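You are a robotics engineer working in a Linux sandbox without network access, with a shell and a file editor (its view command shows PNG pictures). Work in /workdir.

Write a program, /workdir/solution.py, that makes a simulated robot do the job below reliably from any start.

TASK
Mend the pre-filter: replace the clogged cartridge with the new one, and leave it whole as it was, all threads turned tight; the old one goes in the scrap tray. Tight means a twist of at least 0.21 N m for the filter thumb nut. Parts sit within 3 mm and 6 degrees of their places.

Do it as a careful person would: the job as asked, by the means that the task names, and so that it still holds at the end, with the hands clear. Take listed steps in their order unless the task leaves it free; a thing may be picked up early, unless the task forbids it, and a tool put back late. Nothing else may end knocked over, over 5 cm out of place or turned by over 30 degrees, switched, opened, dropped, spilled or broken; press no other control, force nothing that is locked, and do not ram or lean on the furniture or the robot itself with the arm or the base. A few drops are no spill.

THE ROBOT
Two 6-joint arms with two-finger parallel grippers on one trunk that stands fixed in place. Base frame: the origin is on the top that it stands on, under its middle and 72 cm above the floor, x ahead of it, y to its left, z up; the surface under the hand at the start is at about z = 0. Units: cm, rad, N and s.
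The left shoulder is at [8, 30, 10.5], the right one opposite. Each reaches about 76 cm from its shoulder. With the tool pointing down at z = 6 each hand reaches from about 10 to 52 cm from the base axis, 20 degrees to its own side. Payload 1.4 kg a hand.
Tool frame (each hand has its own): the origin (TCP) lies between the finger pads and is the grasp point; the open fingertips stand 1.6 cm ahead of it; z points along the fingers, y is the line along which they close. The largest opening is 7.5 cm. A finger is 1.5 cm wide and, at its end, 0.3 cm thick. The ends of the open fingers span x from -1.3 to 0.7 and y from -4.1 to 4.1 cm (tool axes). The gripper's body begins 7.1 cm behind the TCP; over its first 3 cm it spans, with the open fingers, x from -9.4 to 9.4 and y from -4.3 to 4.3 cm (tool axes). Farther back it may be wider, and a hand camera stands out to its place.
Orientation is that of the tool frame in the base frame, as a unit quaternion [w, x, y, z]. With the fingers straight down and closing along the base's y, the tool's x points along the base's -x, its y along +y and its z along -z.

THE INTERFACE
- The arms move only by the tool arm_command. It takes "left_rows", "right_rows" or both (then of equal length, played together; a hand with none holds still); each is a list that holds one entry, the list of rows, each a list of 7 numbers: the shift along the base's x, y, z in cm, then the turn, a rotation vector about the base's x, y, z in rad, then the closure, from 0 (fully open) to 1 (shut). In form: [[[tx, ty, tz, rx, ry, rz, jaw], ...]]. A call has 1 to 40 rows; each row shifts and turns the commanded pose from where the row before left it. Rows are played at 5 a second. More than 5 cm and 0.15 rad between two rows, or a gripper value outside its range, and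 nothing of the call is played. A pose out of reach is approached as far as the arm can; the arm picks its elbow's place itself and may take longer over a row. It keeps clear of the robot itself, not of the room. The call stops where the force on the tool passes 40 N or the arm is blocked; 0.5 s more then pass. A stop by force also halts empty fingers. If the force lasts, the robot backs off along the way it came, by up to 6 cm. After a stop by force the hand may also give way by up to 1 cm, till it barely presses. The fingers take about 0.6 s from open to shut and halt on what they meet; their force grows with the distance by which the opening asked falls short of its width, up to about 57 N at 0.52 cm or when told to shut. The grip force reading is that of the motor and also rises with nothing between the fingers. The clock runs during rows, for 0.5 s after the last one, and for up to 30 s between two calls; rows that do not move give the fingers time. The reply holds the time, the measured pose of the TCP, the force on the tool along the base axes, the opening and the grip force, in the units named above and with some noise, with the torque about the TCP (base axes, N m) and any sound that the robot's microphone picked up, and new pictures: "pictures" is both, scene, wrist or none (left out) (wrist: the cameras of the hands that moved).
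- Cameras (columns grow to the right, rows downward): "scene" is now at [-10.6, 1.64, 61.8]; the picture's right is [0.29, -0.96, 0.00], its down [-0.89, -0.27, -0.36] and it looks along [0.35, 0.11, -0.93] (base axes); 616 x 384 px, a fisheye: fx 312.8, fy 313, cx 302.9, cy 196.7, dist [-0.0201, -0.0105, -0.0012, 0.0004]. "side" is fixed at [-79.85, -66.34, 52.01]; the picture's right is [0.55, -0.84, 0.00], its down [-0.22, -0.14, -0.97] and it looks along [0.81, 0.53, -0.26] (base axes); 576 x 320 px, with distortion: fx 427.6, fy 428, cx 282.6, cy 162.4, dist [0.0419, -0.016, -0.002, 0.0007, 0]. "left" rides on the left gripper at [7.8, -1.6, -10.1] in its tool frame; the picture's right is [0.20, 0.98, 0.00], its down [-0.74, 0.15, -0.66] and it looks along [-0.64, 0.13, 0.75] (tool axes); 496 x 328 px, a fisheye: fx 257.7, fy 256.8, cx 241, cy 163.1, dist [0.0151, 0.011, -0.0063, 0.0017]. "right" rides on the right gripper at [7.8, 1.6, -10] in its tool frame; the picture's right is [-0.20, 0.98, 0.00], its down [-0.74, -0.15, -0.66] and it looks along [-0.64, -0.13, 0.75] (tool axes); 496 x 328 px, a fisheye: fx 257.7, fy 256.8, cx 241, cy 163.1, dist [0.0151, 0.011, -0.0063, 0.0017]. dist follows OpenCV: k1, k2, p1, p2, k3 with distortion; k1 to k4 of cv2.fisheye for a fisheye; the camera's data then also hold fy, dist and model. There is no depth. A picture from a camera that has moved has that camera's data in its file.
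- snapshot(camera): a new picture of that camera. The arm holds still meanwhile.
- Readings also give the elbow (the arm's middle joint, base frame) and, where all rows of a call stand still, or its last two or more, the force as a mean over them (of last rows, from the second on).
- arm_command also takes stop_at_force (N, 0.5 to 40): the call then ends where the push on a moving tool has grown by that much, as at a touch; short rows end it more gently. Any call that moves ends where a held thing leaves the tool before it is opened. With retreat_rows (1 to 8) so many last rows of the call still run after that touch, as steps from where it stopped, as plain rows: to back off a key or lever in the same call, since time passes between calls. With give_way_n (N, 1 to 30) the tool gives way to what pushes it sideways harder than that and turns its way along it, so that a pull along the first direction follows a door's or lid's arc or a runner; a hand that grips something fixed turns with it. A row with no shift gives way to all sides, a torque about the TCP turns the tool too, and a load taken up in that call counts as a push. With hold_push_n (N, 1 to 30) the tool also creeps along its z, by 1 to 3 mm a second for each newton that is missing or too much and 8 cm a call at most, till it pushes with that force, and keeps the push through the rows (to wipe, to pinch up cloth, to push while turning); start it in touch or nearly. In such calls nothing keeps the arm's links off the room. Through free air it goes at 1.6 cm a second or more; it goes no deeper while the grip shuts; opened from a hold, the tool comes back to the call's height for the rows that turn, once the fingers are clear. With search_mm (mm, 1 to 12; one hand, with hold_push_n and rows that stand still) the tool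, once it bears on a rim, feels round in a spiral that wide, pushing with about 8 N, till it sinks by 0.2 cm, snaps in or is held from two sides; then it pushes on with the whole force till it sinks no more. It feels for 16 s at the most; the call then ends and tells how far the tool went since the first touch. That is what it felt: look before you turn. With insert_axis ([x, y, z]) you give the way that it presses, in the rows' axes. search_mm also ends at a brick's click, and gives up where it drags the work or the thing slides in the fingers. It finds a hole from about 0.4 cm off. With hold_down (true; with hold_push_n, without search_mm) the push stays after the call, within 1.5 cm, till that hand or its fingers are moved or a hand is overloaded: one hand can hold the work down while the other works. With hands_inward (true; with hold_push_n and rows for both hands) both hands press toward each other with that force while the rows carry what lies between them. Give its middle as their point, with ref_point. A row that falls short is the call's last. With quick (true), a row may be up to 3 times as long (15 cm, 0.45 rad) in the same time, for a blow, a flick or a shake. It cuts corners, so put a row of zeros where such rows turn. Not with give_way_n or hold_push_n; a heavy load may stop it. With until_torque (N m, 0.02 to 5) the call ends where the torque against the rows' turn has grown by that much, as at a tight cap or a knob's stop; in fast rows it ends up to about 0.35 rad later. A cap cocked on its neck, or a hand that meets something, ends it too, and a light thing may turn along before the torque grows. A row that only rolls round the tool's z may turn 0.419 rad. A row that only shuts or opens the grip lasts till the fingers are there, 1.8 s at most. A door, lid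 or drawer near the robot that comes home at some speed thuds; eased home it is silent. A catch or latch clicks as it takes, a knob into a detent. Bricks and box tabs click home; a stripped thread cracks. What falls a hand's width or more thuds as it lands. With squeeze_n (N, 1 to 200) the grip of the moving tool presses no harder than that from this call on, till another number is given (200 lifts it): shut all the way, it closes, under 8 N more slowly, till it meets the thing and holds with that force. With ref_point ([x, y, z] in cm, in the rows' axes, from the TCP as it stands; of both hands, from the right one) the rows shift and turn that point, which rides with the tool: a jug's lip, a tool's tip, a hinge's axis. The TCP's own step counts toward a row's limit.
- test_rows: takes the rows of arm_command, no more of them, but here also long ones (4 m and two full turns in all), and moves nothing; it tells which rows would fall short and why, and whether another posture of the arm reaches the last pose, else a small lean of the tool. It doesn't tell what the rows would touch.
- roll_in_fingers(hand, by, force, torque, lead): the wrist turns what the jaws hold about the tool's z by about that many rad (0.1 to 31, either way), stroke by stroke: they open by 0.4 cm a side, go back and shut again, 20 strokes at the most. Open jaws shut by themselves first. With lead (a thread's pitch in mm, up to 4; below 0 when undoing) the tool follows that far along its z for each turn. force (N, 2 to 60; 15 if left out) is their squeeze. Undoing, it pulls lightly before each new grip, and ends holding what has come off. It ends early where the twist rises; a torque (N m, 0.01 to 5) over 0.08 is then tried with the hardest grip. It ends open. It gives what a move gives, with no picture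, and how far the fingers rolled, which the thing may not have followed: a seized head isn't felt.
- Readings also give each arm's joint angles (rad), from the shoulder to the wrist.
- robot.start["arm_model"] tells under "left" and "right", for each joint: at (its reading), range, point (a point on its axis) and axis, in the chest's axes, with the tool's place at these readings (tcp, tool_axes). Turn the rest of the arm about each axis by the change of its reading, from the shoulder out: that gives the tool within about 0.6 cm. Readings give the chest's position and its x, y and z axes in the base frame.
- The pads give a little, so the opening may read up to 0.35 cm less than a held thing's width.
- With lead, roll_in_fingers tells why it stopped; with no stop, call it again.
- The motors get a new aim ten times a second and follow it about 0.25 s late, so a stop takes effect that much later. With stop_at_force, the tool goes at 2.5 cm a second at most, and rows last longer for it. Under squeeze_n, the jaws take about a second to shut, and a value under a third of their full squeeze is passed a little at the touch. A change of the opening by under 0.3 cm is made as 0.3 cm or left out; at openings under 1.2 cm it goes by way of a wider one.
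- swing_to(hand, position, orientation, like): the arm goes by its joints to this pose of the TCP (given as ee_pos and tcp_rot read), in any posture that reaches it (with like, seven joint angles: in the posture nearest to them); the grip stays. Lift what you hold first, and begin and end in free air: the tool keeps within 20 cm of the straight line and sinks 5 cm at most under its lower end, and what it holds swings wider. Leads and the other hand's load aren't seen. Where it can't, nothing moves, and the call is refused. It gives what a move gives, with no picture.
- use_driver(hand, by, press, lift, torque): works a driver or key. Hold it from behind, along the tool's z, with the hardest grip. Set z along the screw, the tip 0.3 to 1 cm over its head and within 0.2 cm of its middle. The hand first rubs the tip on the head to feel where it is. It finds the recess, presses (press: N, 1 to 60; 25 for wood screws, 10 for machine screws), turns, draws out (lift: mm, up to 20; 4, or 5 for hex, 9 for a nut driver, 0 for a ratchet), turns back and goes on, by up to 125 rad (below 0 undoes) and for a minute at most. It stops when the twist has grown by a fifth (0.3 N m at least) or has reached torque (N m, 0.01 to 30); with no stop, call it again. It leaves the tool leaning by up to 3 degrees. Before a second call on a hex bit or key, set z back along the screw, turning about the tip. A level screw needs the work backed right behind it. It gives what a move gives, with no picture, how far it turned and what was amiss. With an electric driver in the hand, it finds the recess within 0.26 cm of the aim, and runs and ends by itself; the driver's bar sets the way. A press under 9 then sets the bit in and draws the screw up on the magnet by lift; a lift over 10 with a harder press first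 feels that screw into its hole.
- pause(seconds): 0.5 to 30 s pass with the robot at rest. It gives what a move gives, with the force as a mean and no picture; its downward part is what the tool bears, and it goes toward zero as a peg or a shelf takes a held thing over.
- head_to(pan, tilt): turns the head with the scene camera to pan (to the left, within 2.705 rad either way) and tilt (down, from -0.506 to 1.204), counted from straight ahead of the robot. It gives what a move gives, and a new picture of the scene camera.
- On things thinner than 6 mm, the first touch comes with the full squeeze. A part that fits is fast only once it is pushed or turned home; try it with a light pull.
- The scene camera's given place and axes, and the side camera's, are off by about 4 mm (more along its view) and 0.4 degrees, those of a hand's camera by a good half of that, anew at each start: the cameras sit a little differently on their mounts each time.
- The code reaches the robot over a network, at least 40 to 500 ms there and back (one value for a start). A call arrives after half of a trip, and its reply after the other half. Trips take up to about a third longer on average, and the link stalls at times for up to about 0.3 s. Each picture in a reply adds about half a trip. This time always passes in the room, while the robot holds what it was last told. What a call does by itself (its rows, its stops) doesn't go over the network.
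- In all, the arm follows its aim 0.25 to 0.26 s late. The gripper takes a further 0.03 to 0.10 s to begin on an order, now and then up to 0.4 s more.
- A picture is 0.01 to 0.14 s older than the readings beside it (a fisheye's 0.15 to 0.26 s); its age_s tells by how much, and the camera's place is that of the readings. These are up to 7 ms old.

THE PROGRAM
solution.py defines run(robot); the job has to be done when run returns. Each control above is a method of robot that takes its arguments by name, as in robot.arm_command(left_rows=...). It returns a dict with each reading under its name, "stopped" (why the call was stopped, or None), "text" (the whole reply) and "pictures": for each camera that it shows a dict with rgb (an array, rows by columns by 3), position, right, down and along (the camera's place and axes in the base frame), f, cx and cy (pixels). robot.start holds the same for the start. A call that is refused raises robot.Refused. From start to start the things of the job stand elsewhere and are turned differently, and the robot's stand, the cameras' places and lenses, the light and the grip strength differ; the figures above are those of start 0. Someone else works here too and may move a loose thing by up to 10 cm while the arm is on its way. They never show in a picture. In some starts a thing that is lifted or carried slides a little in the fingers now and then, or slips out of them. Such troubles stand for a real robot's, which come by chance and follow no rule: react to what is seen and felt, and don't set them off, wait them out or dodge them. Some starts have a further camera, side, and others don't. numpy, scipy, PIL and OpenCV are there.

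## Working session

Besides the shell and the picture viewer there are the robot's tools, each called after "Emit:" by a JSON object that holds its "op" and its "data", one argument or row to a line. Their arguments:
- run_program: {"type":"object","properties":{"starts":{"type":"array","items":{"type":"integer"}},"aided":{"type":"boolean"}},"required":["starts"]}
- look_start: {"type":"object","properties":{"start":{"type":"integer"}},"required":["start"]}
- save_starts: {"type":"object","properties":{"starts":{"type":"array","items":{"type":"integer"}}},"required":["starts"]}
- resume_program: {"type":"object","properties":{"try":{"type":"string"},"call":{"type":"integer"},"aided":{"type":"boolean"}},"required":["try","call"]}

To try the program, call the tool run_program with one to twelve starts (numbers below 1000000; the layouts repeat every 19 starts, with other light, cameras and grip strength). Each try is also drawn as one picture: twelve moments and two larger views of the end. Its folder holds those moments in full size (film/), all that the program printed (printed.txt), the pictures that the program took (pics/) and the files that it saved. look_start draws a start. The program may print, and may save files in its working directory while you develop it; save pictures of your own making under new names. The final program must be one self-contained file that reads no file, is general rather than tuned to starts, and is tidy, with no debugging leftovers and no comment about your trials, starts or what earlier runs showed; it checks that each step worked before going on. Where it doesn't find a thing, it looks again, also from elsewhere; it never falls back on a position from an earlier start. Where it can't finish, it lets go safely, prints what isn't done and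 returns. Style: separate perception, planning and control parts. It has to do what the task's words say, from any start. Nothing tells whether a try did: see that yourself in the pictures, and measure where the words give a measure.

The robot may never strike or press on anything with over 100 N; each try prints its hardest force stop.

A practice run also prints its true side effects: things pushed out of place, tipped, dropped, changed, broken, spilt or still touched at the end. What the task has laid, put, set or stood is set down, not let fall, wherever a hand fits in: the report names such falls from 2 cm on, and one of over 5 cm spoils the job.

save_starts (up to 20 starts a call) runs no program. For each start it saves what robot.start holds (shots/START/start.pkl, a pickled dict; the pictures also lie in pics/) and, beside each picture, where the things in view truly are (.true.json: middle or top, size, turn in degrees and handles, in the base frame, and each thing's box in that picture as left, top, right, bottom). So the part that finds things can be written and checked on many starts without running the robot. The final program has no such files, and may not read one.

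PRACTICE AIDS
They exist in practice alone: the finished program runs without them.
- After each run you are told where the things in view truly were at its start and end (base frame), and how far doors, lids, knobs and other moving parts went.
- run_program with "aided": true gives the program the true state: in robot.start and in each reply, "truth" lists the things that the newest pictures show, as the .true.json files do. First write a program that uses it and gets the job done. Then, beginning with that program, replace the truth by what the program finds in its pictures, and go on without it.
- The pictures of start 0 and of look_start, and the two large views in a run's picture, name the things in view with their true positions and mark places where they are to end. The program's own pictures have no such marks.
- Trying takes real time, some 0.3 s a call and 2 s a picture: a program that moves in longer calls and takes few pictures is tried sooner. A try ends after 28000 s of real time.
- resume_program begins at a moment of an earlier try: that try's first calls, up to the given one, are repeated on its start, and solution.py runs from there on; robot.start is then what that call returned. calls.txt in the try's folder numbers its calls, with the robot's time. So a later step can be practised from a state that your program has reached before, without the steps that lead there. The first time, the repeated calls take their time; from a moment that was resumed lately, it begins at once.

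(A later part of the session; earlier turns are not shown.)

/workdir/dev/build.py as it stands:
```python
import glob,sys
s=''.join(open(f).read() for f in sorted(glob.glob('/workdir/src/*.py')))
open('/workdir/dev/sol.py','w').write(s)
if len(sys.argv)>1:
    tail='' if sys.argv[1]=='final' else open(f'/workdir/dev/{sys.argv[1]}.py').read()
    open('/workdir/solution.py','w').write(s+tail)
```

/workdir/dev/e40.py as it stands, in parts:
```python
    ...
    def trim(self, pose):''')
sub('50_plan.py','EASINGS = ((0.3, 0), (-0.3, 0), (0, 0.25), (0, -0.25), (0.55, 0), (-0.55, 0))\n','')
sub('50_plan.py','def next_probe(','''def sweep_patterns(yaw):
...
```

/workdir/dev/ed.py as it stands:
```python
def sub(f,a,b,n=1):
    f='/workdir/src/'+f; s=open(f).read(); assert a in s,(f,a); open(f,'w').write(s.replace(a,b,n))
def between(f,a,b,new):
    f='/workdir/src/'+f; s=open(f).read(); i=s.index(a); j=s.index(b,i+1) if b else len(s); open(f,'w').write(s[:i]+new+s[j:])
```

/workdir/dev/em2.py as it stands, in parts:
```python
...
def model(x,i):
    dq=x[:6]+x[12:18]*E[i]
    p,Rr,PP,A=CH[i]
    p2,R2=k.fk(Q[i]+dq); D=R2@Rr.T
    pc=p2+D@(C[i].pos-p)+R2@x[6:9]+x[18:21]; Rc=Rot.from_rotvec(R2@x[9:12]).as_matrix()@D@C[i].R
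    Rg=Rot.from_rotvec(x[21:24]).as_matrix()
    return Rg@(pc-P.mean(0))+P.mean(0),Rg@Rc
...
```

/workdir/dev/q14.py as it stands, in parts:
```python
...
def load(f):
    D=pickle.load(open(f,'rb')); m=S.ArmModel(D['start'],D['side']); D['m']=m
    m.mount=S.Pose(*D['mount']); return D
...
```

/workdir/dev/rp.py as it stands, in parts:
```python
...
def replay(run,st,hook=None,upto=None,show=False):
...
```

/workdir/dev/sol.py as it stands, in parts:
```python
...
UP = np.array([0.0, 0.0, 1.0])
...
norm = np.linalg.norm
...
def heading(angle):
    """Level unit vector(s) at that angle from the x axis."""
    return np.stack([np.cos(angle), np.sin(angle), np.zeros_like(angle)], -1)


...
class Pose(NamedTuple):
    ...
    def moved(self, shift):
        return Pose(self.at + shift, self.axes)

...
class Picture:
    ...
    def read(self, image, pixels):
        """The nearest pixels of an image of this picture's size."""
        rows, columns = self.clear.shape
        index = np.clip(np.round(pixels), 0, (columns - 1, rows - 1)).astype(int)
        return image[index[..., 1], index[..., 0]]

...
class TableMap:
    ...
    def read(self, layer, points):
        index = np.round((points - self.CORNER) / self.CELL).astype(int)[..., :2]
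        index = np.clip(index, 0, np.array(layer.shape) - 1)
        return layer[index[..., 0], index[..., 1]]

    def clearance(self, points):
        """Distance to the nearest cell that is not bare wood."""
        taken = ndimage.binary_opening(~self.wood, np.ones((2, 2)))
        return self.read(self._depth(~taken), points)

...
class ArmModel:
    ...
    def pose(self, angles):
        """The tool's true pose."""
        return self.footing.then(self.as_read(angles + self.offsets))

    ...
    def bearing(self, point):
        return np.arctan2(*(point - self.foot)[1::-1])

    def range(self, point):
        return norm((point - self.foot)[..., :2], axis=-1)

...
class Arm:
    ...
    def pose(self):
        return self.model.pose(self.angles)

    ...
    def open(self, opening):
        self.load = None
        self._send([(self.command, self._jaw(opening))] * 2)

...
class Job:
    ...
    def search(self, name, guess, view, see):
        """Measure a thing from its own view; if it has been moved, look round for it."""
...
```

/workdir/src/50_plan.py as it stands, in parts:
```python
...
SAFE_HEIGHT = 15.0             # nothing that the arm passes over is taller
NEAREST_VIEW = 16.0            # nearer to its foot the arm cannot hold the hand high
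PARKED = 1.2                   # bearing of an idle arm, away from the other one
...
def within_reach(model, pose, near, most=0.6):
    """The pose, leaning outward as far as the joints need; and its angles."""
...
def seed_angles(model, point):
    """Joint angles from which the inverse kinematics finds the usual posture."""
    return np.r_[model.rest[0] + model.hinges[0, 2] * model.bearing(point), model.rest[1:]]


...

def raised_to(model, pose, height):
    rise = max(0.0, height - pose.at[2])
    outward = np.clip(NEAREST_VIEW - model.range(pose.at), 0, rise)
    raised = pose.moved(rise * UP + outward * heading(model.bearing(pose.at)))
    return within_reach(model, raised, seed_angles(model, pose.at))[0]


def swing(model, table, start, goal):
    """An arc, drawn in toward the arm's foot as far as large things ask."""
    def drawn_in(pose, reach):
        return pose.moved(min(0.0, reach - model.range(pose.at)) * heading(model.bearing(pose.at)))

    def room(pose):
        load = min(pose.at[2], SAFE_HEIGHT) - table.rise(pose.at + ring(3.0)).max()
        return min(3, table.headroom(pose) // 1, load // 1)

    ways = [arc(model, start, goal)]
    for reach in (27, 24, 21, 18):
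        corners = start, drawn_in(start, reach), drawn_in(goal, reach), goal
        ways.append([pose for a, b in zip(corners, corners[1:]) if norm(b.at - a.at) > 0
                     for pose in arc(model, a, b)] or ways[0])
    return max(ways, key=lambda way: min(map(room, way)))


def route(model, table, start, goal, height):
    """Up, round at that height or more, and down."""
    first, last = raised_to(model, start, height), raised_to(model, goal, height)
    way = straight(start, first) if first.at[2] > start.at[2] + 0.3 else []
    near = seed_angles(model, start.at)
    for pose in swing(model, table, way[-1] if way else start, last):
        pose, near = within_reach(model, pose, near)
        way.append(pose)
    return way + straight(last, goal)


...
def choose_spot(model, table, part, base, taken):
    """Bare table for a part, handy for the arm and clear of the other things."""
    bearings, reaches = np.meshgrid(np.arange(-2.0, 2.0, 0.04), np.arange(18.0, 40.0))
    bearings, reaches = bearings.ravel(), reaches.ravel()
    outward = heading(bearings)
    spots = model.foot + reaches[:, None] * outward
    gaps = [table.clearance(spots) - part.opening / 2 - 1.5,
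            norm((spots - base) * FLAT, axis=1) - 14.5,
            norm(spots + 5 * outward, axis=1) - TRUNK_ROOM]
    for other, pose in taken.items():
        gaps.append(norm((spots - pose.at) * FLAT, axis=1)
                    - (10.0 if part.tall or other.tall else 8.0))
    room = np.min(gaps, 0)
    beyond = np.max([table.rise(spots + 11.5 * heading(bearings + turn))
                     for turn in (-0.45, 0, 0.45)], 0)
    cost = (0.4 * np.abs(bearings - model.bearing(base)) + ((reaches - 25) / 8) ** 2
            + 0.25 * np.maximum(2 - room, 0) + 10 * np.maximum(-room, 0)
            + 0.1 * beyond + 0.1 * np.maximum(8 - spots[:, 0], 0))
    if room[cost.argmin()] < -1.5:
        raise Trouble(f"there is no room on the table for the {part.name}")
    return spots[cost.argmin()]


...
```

```bash
cd /workdir; python - <<'EOF'
import pickle,re,numpy as np
L=pickle.load(open('runs/023_start45/log.pkl','rb'))
for i in range(150,233):
    r=L[i]
    if r['call'][0]=='test_rows':
        rows=r['call'][1]['right_rows'][0]
        t=r['text']
        m=re.search(r'would fall short: row ([\d, ]+) \((.*?);(.*?);',t)
        print(i,len(rows), (m.group(1).split(', ')[0]+'-'+m.group(1).split(', ')[-1], m.group(2)[-32:],m.group(3)) if m else 'ok')
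EOF
```

```text
150 38 ('31-38', " arm would meet the robot's body", ' short by 1.3 cm and 0.017 rad')
151 29 ('23-28', " arm would meet the robot's body", ' short by 0.6 cm and 0.0 rad')
152 36 ('29-35', " arm would meet the robot's body", ' short by 1.1 cm and 0.0 rad')
153 29 ('20-28', " arm would meet the robot's body", ' short by 1.2 cm and 0.0 rad')
154 33 ('26-32', " arm would meet the robot's body", ' short by 0.5 cm and 0.0 rad')
155 29 ('20-28', " arm would meet the robot's body", ' short by 1.7 cm and 0.0 rad')
156 37 ('31-36', " arm would meet the robot's body", ' short by 0.3 cm and 0.017 rad')
157 38 ('26-38', 't its end (1 is at the shoulder)', ' short by 0.6 cm and 0.489 rad')
158 33 ('26-32', " arm would meet the robot's body", ' short by 1.2 cm and 0.0 rad')
159 38 ('32-38', " arm would meet the robot's body", ' short by 1.9 cm and 0.035 rad')
160 30 ('23-29', " arm would meet the robot's body", ' short by 1.0 cm and 0.0 rad')
161 37 ('30-36', " arm would meet the robot's body", ' short by 1.1 cm and 0.0 rad')
162 30 ('21-29', " arm would meet the robot's body", ' short by 2.1 cm and 0.0 rad')
163 34 ('27-33', " arm would meet the robot's body", ' short by 0.5 cm and 0.0 rad')
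164 30 ('20-29', " arm would meet the robot's body", ' short by 0.3 cm and 0.0 rad')
165 38 ('24-38', 't its end (1 is at the shoulder)', ' short by 0.6 cm and 0.436 rad')
166 34 ('27-33', " arm would meet the robot's body", ' short by 1.4 cm and 0.017 rad')
167 38 ('32-38', " arm would meet the robot's body", ' short by 1.4 cm and 0.052 rad')
168 31 ('23-30', " arm would meet the robot's body", ' short by 0.3 cm and 0.0 rad')
169 38 ('31-37', " arm would meet the robot's body", ' short by 1.1 cm and 0.0 rad')
170 31 ('21-30', " arm would meet the robot's body", ' short by 0.8 cm and 0.0 rad')
171 35 ('28-34', " arm would meet the robot's body", ' short by 1.5 cm and 0.0 rad')
172 31 ('21-30', " arm would meet the robot's body", ' short by 1.4 cm and 0.0 rad')
173 36 ('29-35', " arm would meet the robot's body", ' short by 1.6 cm and 0.035 rad')
174 38 ('25-38', 't its end (1 is at the shoulder)', ' short by 0.5 cm and 0.471 rad')
175 32 ('25-31', " arm would meet the robot's body", ' short by 1.6 cm and 0.0 rad')
176 38 ('31-37', " arm would meet the robot's body", ' short by 1.5 cm and 0.0 rad')
177 32 ('22-31', " arm would meet the robot's body", ' short by 1.9 cm and 0.0 rad')
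178 36 ('28-35', " arm would meet the robot's body", ' short by 0.6 cm and 0.0 rad')
179 32 ('22-31', " arm would meet the robot's body", ' short by 2.5 cm and 0.0 rad')
180 38 ('24-38', 't its end (1 is at the shoulder)', ' short by 1.3 cm and 0.576 rad')
181 33 ('25-32', " arm would meet the robot's body", ' short by 0.3 cm and 0.0 rad')
182 38 ('30-38', " arm would meet the robot's body", ' short by 0.3 cm and 0.0 rad')
183 33 ('22-32', " arm would meet the robot's body", ' short by 0.5 cm and 0.0 rad')
184 36 ('28-35', " arm would meet the robot's body", ' short by 2.2 cm and 0.0 rad')
185 33 ('22-32', " arm would meet the robot's body", ' short by 1.4 cm and 0.0 rad')
186 33 ('24-30', " arm would meet the robot's body", ' short by 0.6 cm and 0.0 rad')
187 38 ('25-38', 't its end (1 is at the shoulder)', ' short by 0.6 cm and 0.593 rad')
188 33 ('22-32', " arm would meet the robot's body", ' short by 1.5 cm and 0.0 rad')
189 37 ('28-36', " arm would meet the robot's body", ' short by 2.0 cm and 0.0 rad')
190 36 ('29-35', " arm would meet the robot's body", ' short by 1.0 cm and 0.017 rad')
191 38 ('32-38', " arm would meet the robot's body", ' short by 0.5 cm and 0.0 rad')
192 32 ('28-31', " arm would meet the robot's body", ' short by 1.7 cm and 0.0 rad')
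193 38 ('31-38', " arm would meet the robot's body", ' short by 0.4 cm and 0.0 rad')
194 27 ('21-26', " arm would meet the robot's body", ' short by 0.5 cm and 0.017 rad')
195 28 ('24-27', " arm would meet the robot's body", ' short by 0.9 cm and 0.0 rad')
196 35 ('29-34', " arm would meet the robot's body", ' short by 0.6 cm and 0.017 rad')
197 28 ('22-27', " arm would meet the robot's body", ' short by 0.6 cm and 0.017 rad')
198 31 ('24-30', " arm would meet the robot's body", ' short by 0.5 cm and 0.017 rad')
199 37 ('30-36', " arm would meet the robot's body", ' short by 1.0 cm and 0.017 rad')
200 38 ('32-38', " arm would meet the robot's body", ' short by 0.5 cm and 0.017 rad')
201 33 ('27-32', " arm would meet the robot's body", ' short by 0.6 cm and 0.017 rad')
202 38 ('32-38', " arm would meet the robot's body", ' short by 0.9 cm and 0.035 rad')
203 27 ('23-26', " arm would meet the robot's body", ' short by 1.7 cm and 0.0 rad')
204 28 ('24-27', " arm would meet the robot's body", ' short by 0.4 cm and 0.0 rad')
205 32 ('25-31', " arm would meet the robot's body", ' short by 0.5 cm and 0.017 rad')
206 29 ('26-28', " arm would meet the robot's body", ' short by 1.3 cm and 0.0 rad')
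207 36 ('30-35', " arm would meet the robot's body", ' short by 0.5 cm and 0.017 rad')
208 38 ('31-37', " arm would meet the robot's body", ' short by 0.8 cm and 0.035 rad')
209 38 ('32-38', " arm would meet the robot's body", ' short by 0.6 cm and 0.017 rad')
210 28 ('24-27', " arm would meet the robot's body", ' short by 1.7 cm and 0.0 rad')
211 34 ('27-33', " arm would meet the robot's body", ' short by 0.4 cm and 0.017 rad')
212 38 ('32-38', " arm would meet the robot's body", ' short by 0.8 cm and 0.035 rad')
213 29 ('28-28', " arm would meet the robot's body", ' short by 0.3 cm and 0.0 rad')
214 32 ('25-31', " arm would meet the robot's body", ' short by 0.4 cm and 0.017 rad')
215 30 ('29-29', " arm would meet the robot's body", ' short by 0.4 cm and 0.0 rad')
216 36 ('32-35', " arm would meet the robot's body", ' short by 1.7 cm and 0.0 rad')
217 27 ('16-27', 't its end (1 is at the shoulder)', ' short by 0.5 cm and 0.07 rad')
218 29 ('18-18', 't its end (1 is at the shoulder)', ' short by 0.5 cm and 0.087 rad')
219 32 ('26-32', " arm would meet the robot's body", ' short by 0.8 cm and 0.035 rad')
220 38 ('24-38', " arm would meet the robot's body", ' short by 0.4 cm and 0.175 rad')
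221 38 ('33-38', " arm would meet the robot's body", ' short by 1.6 cm and 0.087 rad')
222 31 ('20-20', 't its end (1 is at the shoulder)', ' short by 0.3 cm and 0.052 rad')
223 37 ('32-37', " arm would meet the robot's body", ' short by 0.3 cm and 0.017 rad')
224 35 ('28-35', " arm would meet the robot's body", ' short by 0.4 cm and 0.017 rad')
225 38 ('33-38', " arm would meet the robot's body", ' short by 0.6 cm and 0.035 rad')
226 34 ('22-34', 't its end (1 is at the shoulder)', ' short by 0.8 cm and 0.244 rad')
227 31 ('20-21', 't its end (1 is at the shoulder)', ' short by 1.2 cm and 0.367 rad')
228 37 ('26-37', 't its end (1 is at the shoulder)', ' short by 1.0 cm and 0.244 rad')
229 37 ('22-37', 't its end (1 is at the shoulder)', ' short by 0.4 cm and 0.035 rad')
230 38 ('28-38', 't its end (1 is at the shoulder)', ' short by 0.3 cm and 0.105 rad')
231 38 ('23-38', 't its end (1 is at the shoulder)', ' short by 0.4 cm and 0.035 rad')
232 38 ('25-38', 't its end (1 is at the shoulder)', ' short by 0.3 cm and 0.052 rad')
```

```bash
cd /workdir; python - <<'EOF'
import glob,re,numpy as np
for f in sorted(glob.glob('runs/01[78]_start*/printed.txt')):
    t=open(f).read()
    side=re.search(r'survey.*?(left|right) base',t).group(1); foot=np.array([6,30 if side=='left' else -30])
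    o=[]
    for m in re.finditer(r'grip (.*?) pitch (\S+) turn (\S+) from \[(.*?)\] to \[(.*?)\]',t):
        a=np.array(m.group(4).split(),float); b=np.array(m.group(5).split(),float)
        if b[2]<1: o.append(f"{m.group(1)[:3]}:{np.linalg.norm(b[:2]-foot):.0f}")
        if m.group(1).startswith('new'): o.append(f"NEW:{np.linalg.norm(a[:2]-foot):.0f} base {np.linalg.norm(b[:2]-foot):.0f}")
    print(f.split('/')[1],int(f.split('start')[1].split('/')[0])%19,side,*o)
EOF
```

```text
017_start20 1 right cap:26 thu:25 cov:30 bar:23 sea:32 clo:18 NEW:36 base 18
017_start23 4 left cap:26 thu:25 cov:31 bar:33 sea:18 clo:21 NEW:25 base 18
017_start24 5 left cap:25 thu:25 cov:25 bar:25 sea:25 clo:51 NEW:14 base 28
017_start25 6 left cap:26 thu:26 cov:31 bar:26 sea:25 clo:52 NEW:14 base 16
017_start26 7 right cap:25 thu:26 thu:26 cov:18 bar:19 sea:34 clo:17 NEW:51 base 29 NEW:51 base 29 NEW:51 base 29 NEW:51 base 29 NEW:51 base 29
017_start29 10 left cap:28 thu:25 cov:31 bar:31 sea:25 clo:33 NEW:18 base 15
017_start30 11 left cap:26 thu:25 cov:25 bar:30 sea:19 clo:62 NEW:17 base 31
017_start31 12 left cap:27 thu:25 cov:25 bar:33 sea:29 clo:52 NEW:14 base 23
017_start32 13 left cap:25 thu:26 cov:26 bar:25 sea:32 clo:52 NEW:14 base 26 NEW:14 base 26
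017_start35 16 left cap:27 thu:25 cov:26 bar:24 sea:20 clo:57 NEW:15 base 30
017_start36 17 left cap:21 thu:26 cov:26 bar:26 sea:25 clo:51 NEW:14 base 30
017_start37 18 left cap:27 thu:22 cov:26 bar:26 sea:28 clo:56 NEW:14 base 21
018_start39 1 right cap:26 thu:25 cov:30 bar:33 sea:26 clo:18 NEW:36 base 18
018_start40 2 left cap:27 thu:26 cov:27 bar:25 sea:24 clo:53 NEW:15 base 24
018_start41 3 left cap:25 thu:26 cov:26 bar:26 sea:25 clo:51 NEW:14 base 22
018_start42 4 left cap:26 thu:25 cov:30 bar:33 sea:19 clo:21 NEW:25 base 18
018_start43 5 left cap:25 thu:25 cov:25 bar:25 sea:25 clo:50 NEW:14 base 28
018_start44 6 left cap:26 thu:26 cov:30 bar:27 sea:25 clo:51 NEW:14 base 16
018_start45 7 right cap:25 thu:26 cov:19 bar:34 sea:18 clo:17 NEW:51 base 29 NEW:51 base 29
018_start46 8 left cap:25 thu:27 cov:25 bar:26 sea:32 clo:52 NEW:14 base 20
018_start47 9 left cap:25 thu:27 cov:25 bar:31 sea:29 clo:42 NEW:17 base 19
018_start48 10 left cap:27 thu:26 cov:31 bar:25 sea:30 clo:33 NEW:18 base 15
018_start50 12 left cap:26 thu:25 cov:26 bar:32 sea:28 clo:52 NEW:14 base 23
```

```bash
cd /workdir/dev; cat > e42.py <<'EOF'
from ed import *
between('50_plan.py','def raised_to(','def swing(','''def raised_to(model, pose, height):
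    raised = pose.moved(max(0.0, height - pose.at[2]) * UP)
    return within_reach(model, raised, seed_angles(model, pose.at))[0]


def corner(model, pose, height):
    """Where a way at that height begins or ends: over a pose, but not too near the foot."""
    outward = np.clip(NEAREST_HIGH - model.range(pose.at), 0, max(0.0, height - pose.at[2]))
    return raised_to(model, pose.moved(outward * heading(model.bearing(pose.at))), height)


''')
sub('50_plan.py','first, last = raised_to(model, start, height), raised_to(model, goal, height)','first, last = corner(model, start, height), corner(model, goal, height)')
sub('50_plan.py','NEAREST_VIEW','NEAREST_HIGH',9)
sub('50_plan.py','''+ 0.1 * beyond + 0.1 * np.maximum(8 - spots[:, 0], 0))''','''+ 0.1 * beyond + 0.1 * np.maximum(8 - spots[:, 0], 0)
            + 0.4 * np.maximum(23 - reaches, 0))''')
EOF
python e42.py; python build.py; cat > q26.py <<'EOF'
import sys,rp,sol as N,numpy as np
P={p.name:p for p in (N.CAP,N.NUT,N.COVER,N.BARREL,N.SEAL,N.OLD,N.NEW)}
for run,st in (('018',45),('018',42),('017',30)):
    out=[]
    def hook(S):
        f=S.choose_spot
        def g(model,table,part,base,taken):
            r=f(model,table,part,base,taken)
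            n=N.choose_spot(model,table,P[part.name],base,{P[k.name]:v for k,v in taken.items()})
            out.append(f'{part.name[:3]} {model.range(r):.0f}@{model.bearing(r):.1f} -> {model.range(n):.0f}@{model.bearing(n):.1f} clear {table.clearance(n):.1f}')
            return r
        S.choose_spot=g
    rp.replay(run,st,hook,215)
    print(st,*out,sep=' | ')
EOF
python q26.py
```

```text
45 | cap 25@-0.2 -> 25@-0.2 clear 5.6 | thu 26@-0.6 -> 26@-0.6 clear 9.8 | cov 19@-1.4 -> 23@-1.4 clear 7.5 | bar 34@-0.4 -> 34@-0.4 clear 7.4 | sea 18@-0.5 -> 27@-1.0 clear 4.7
42 | cap 26@0.8 -> 26@0.8 clear 7.4 | thu 25@-0.7 -> 25@-0.7 clear 7.9 | cov 30@-0.8 -> 30@-0.8 clear 7.2 | bar 33@1.0 -> 33@1.0 clear 6.0 | sea 19@-0.9 -> 33@1.5 clear 4.5
30 | cap 26@-0.2 -> 26@-0.2 clear 6.0 | thu 25@0.2 -> 25@0.2 clear 9.0 | cov 25@0.6 -> 25@0.6 clear 11.0 | bar 30@-0.6 -> 30@-0.6 clear 5.7 | sea 19@-1.5 -> 31@0.4 clear 6.3
```

```bash
cd /workdir/dev; python build.py tail; cp ../solution.py data/sol_024.py
```

```text
(no output)
```

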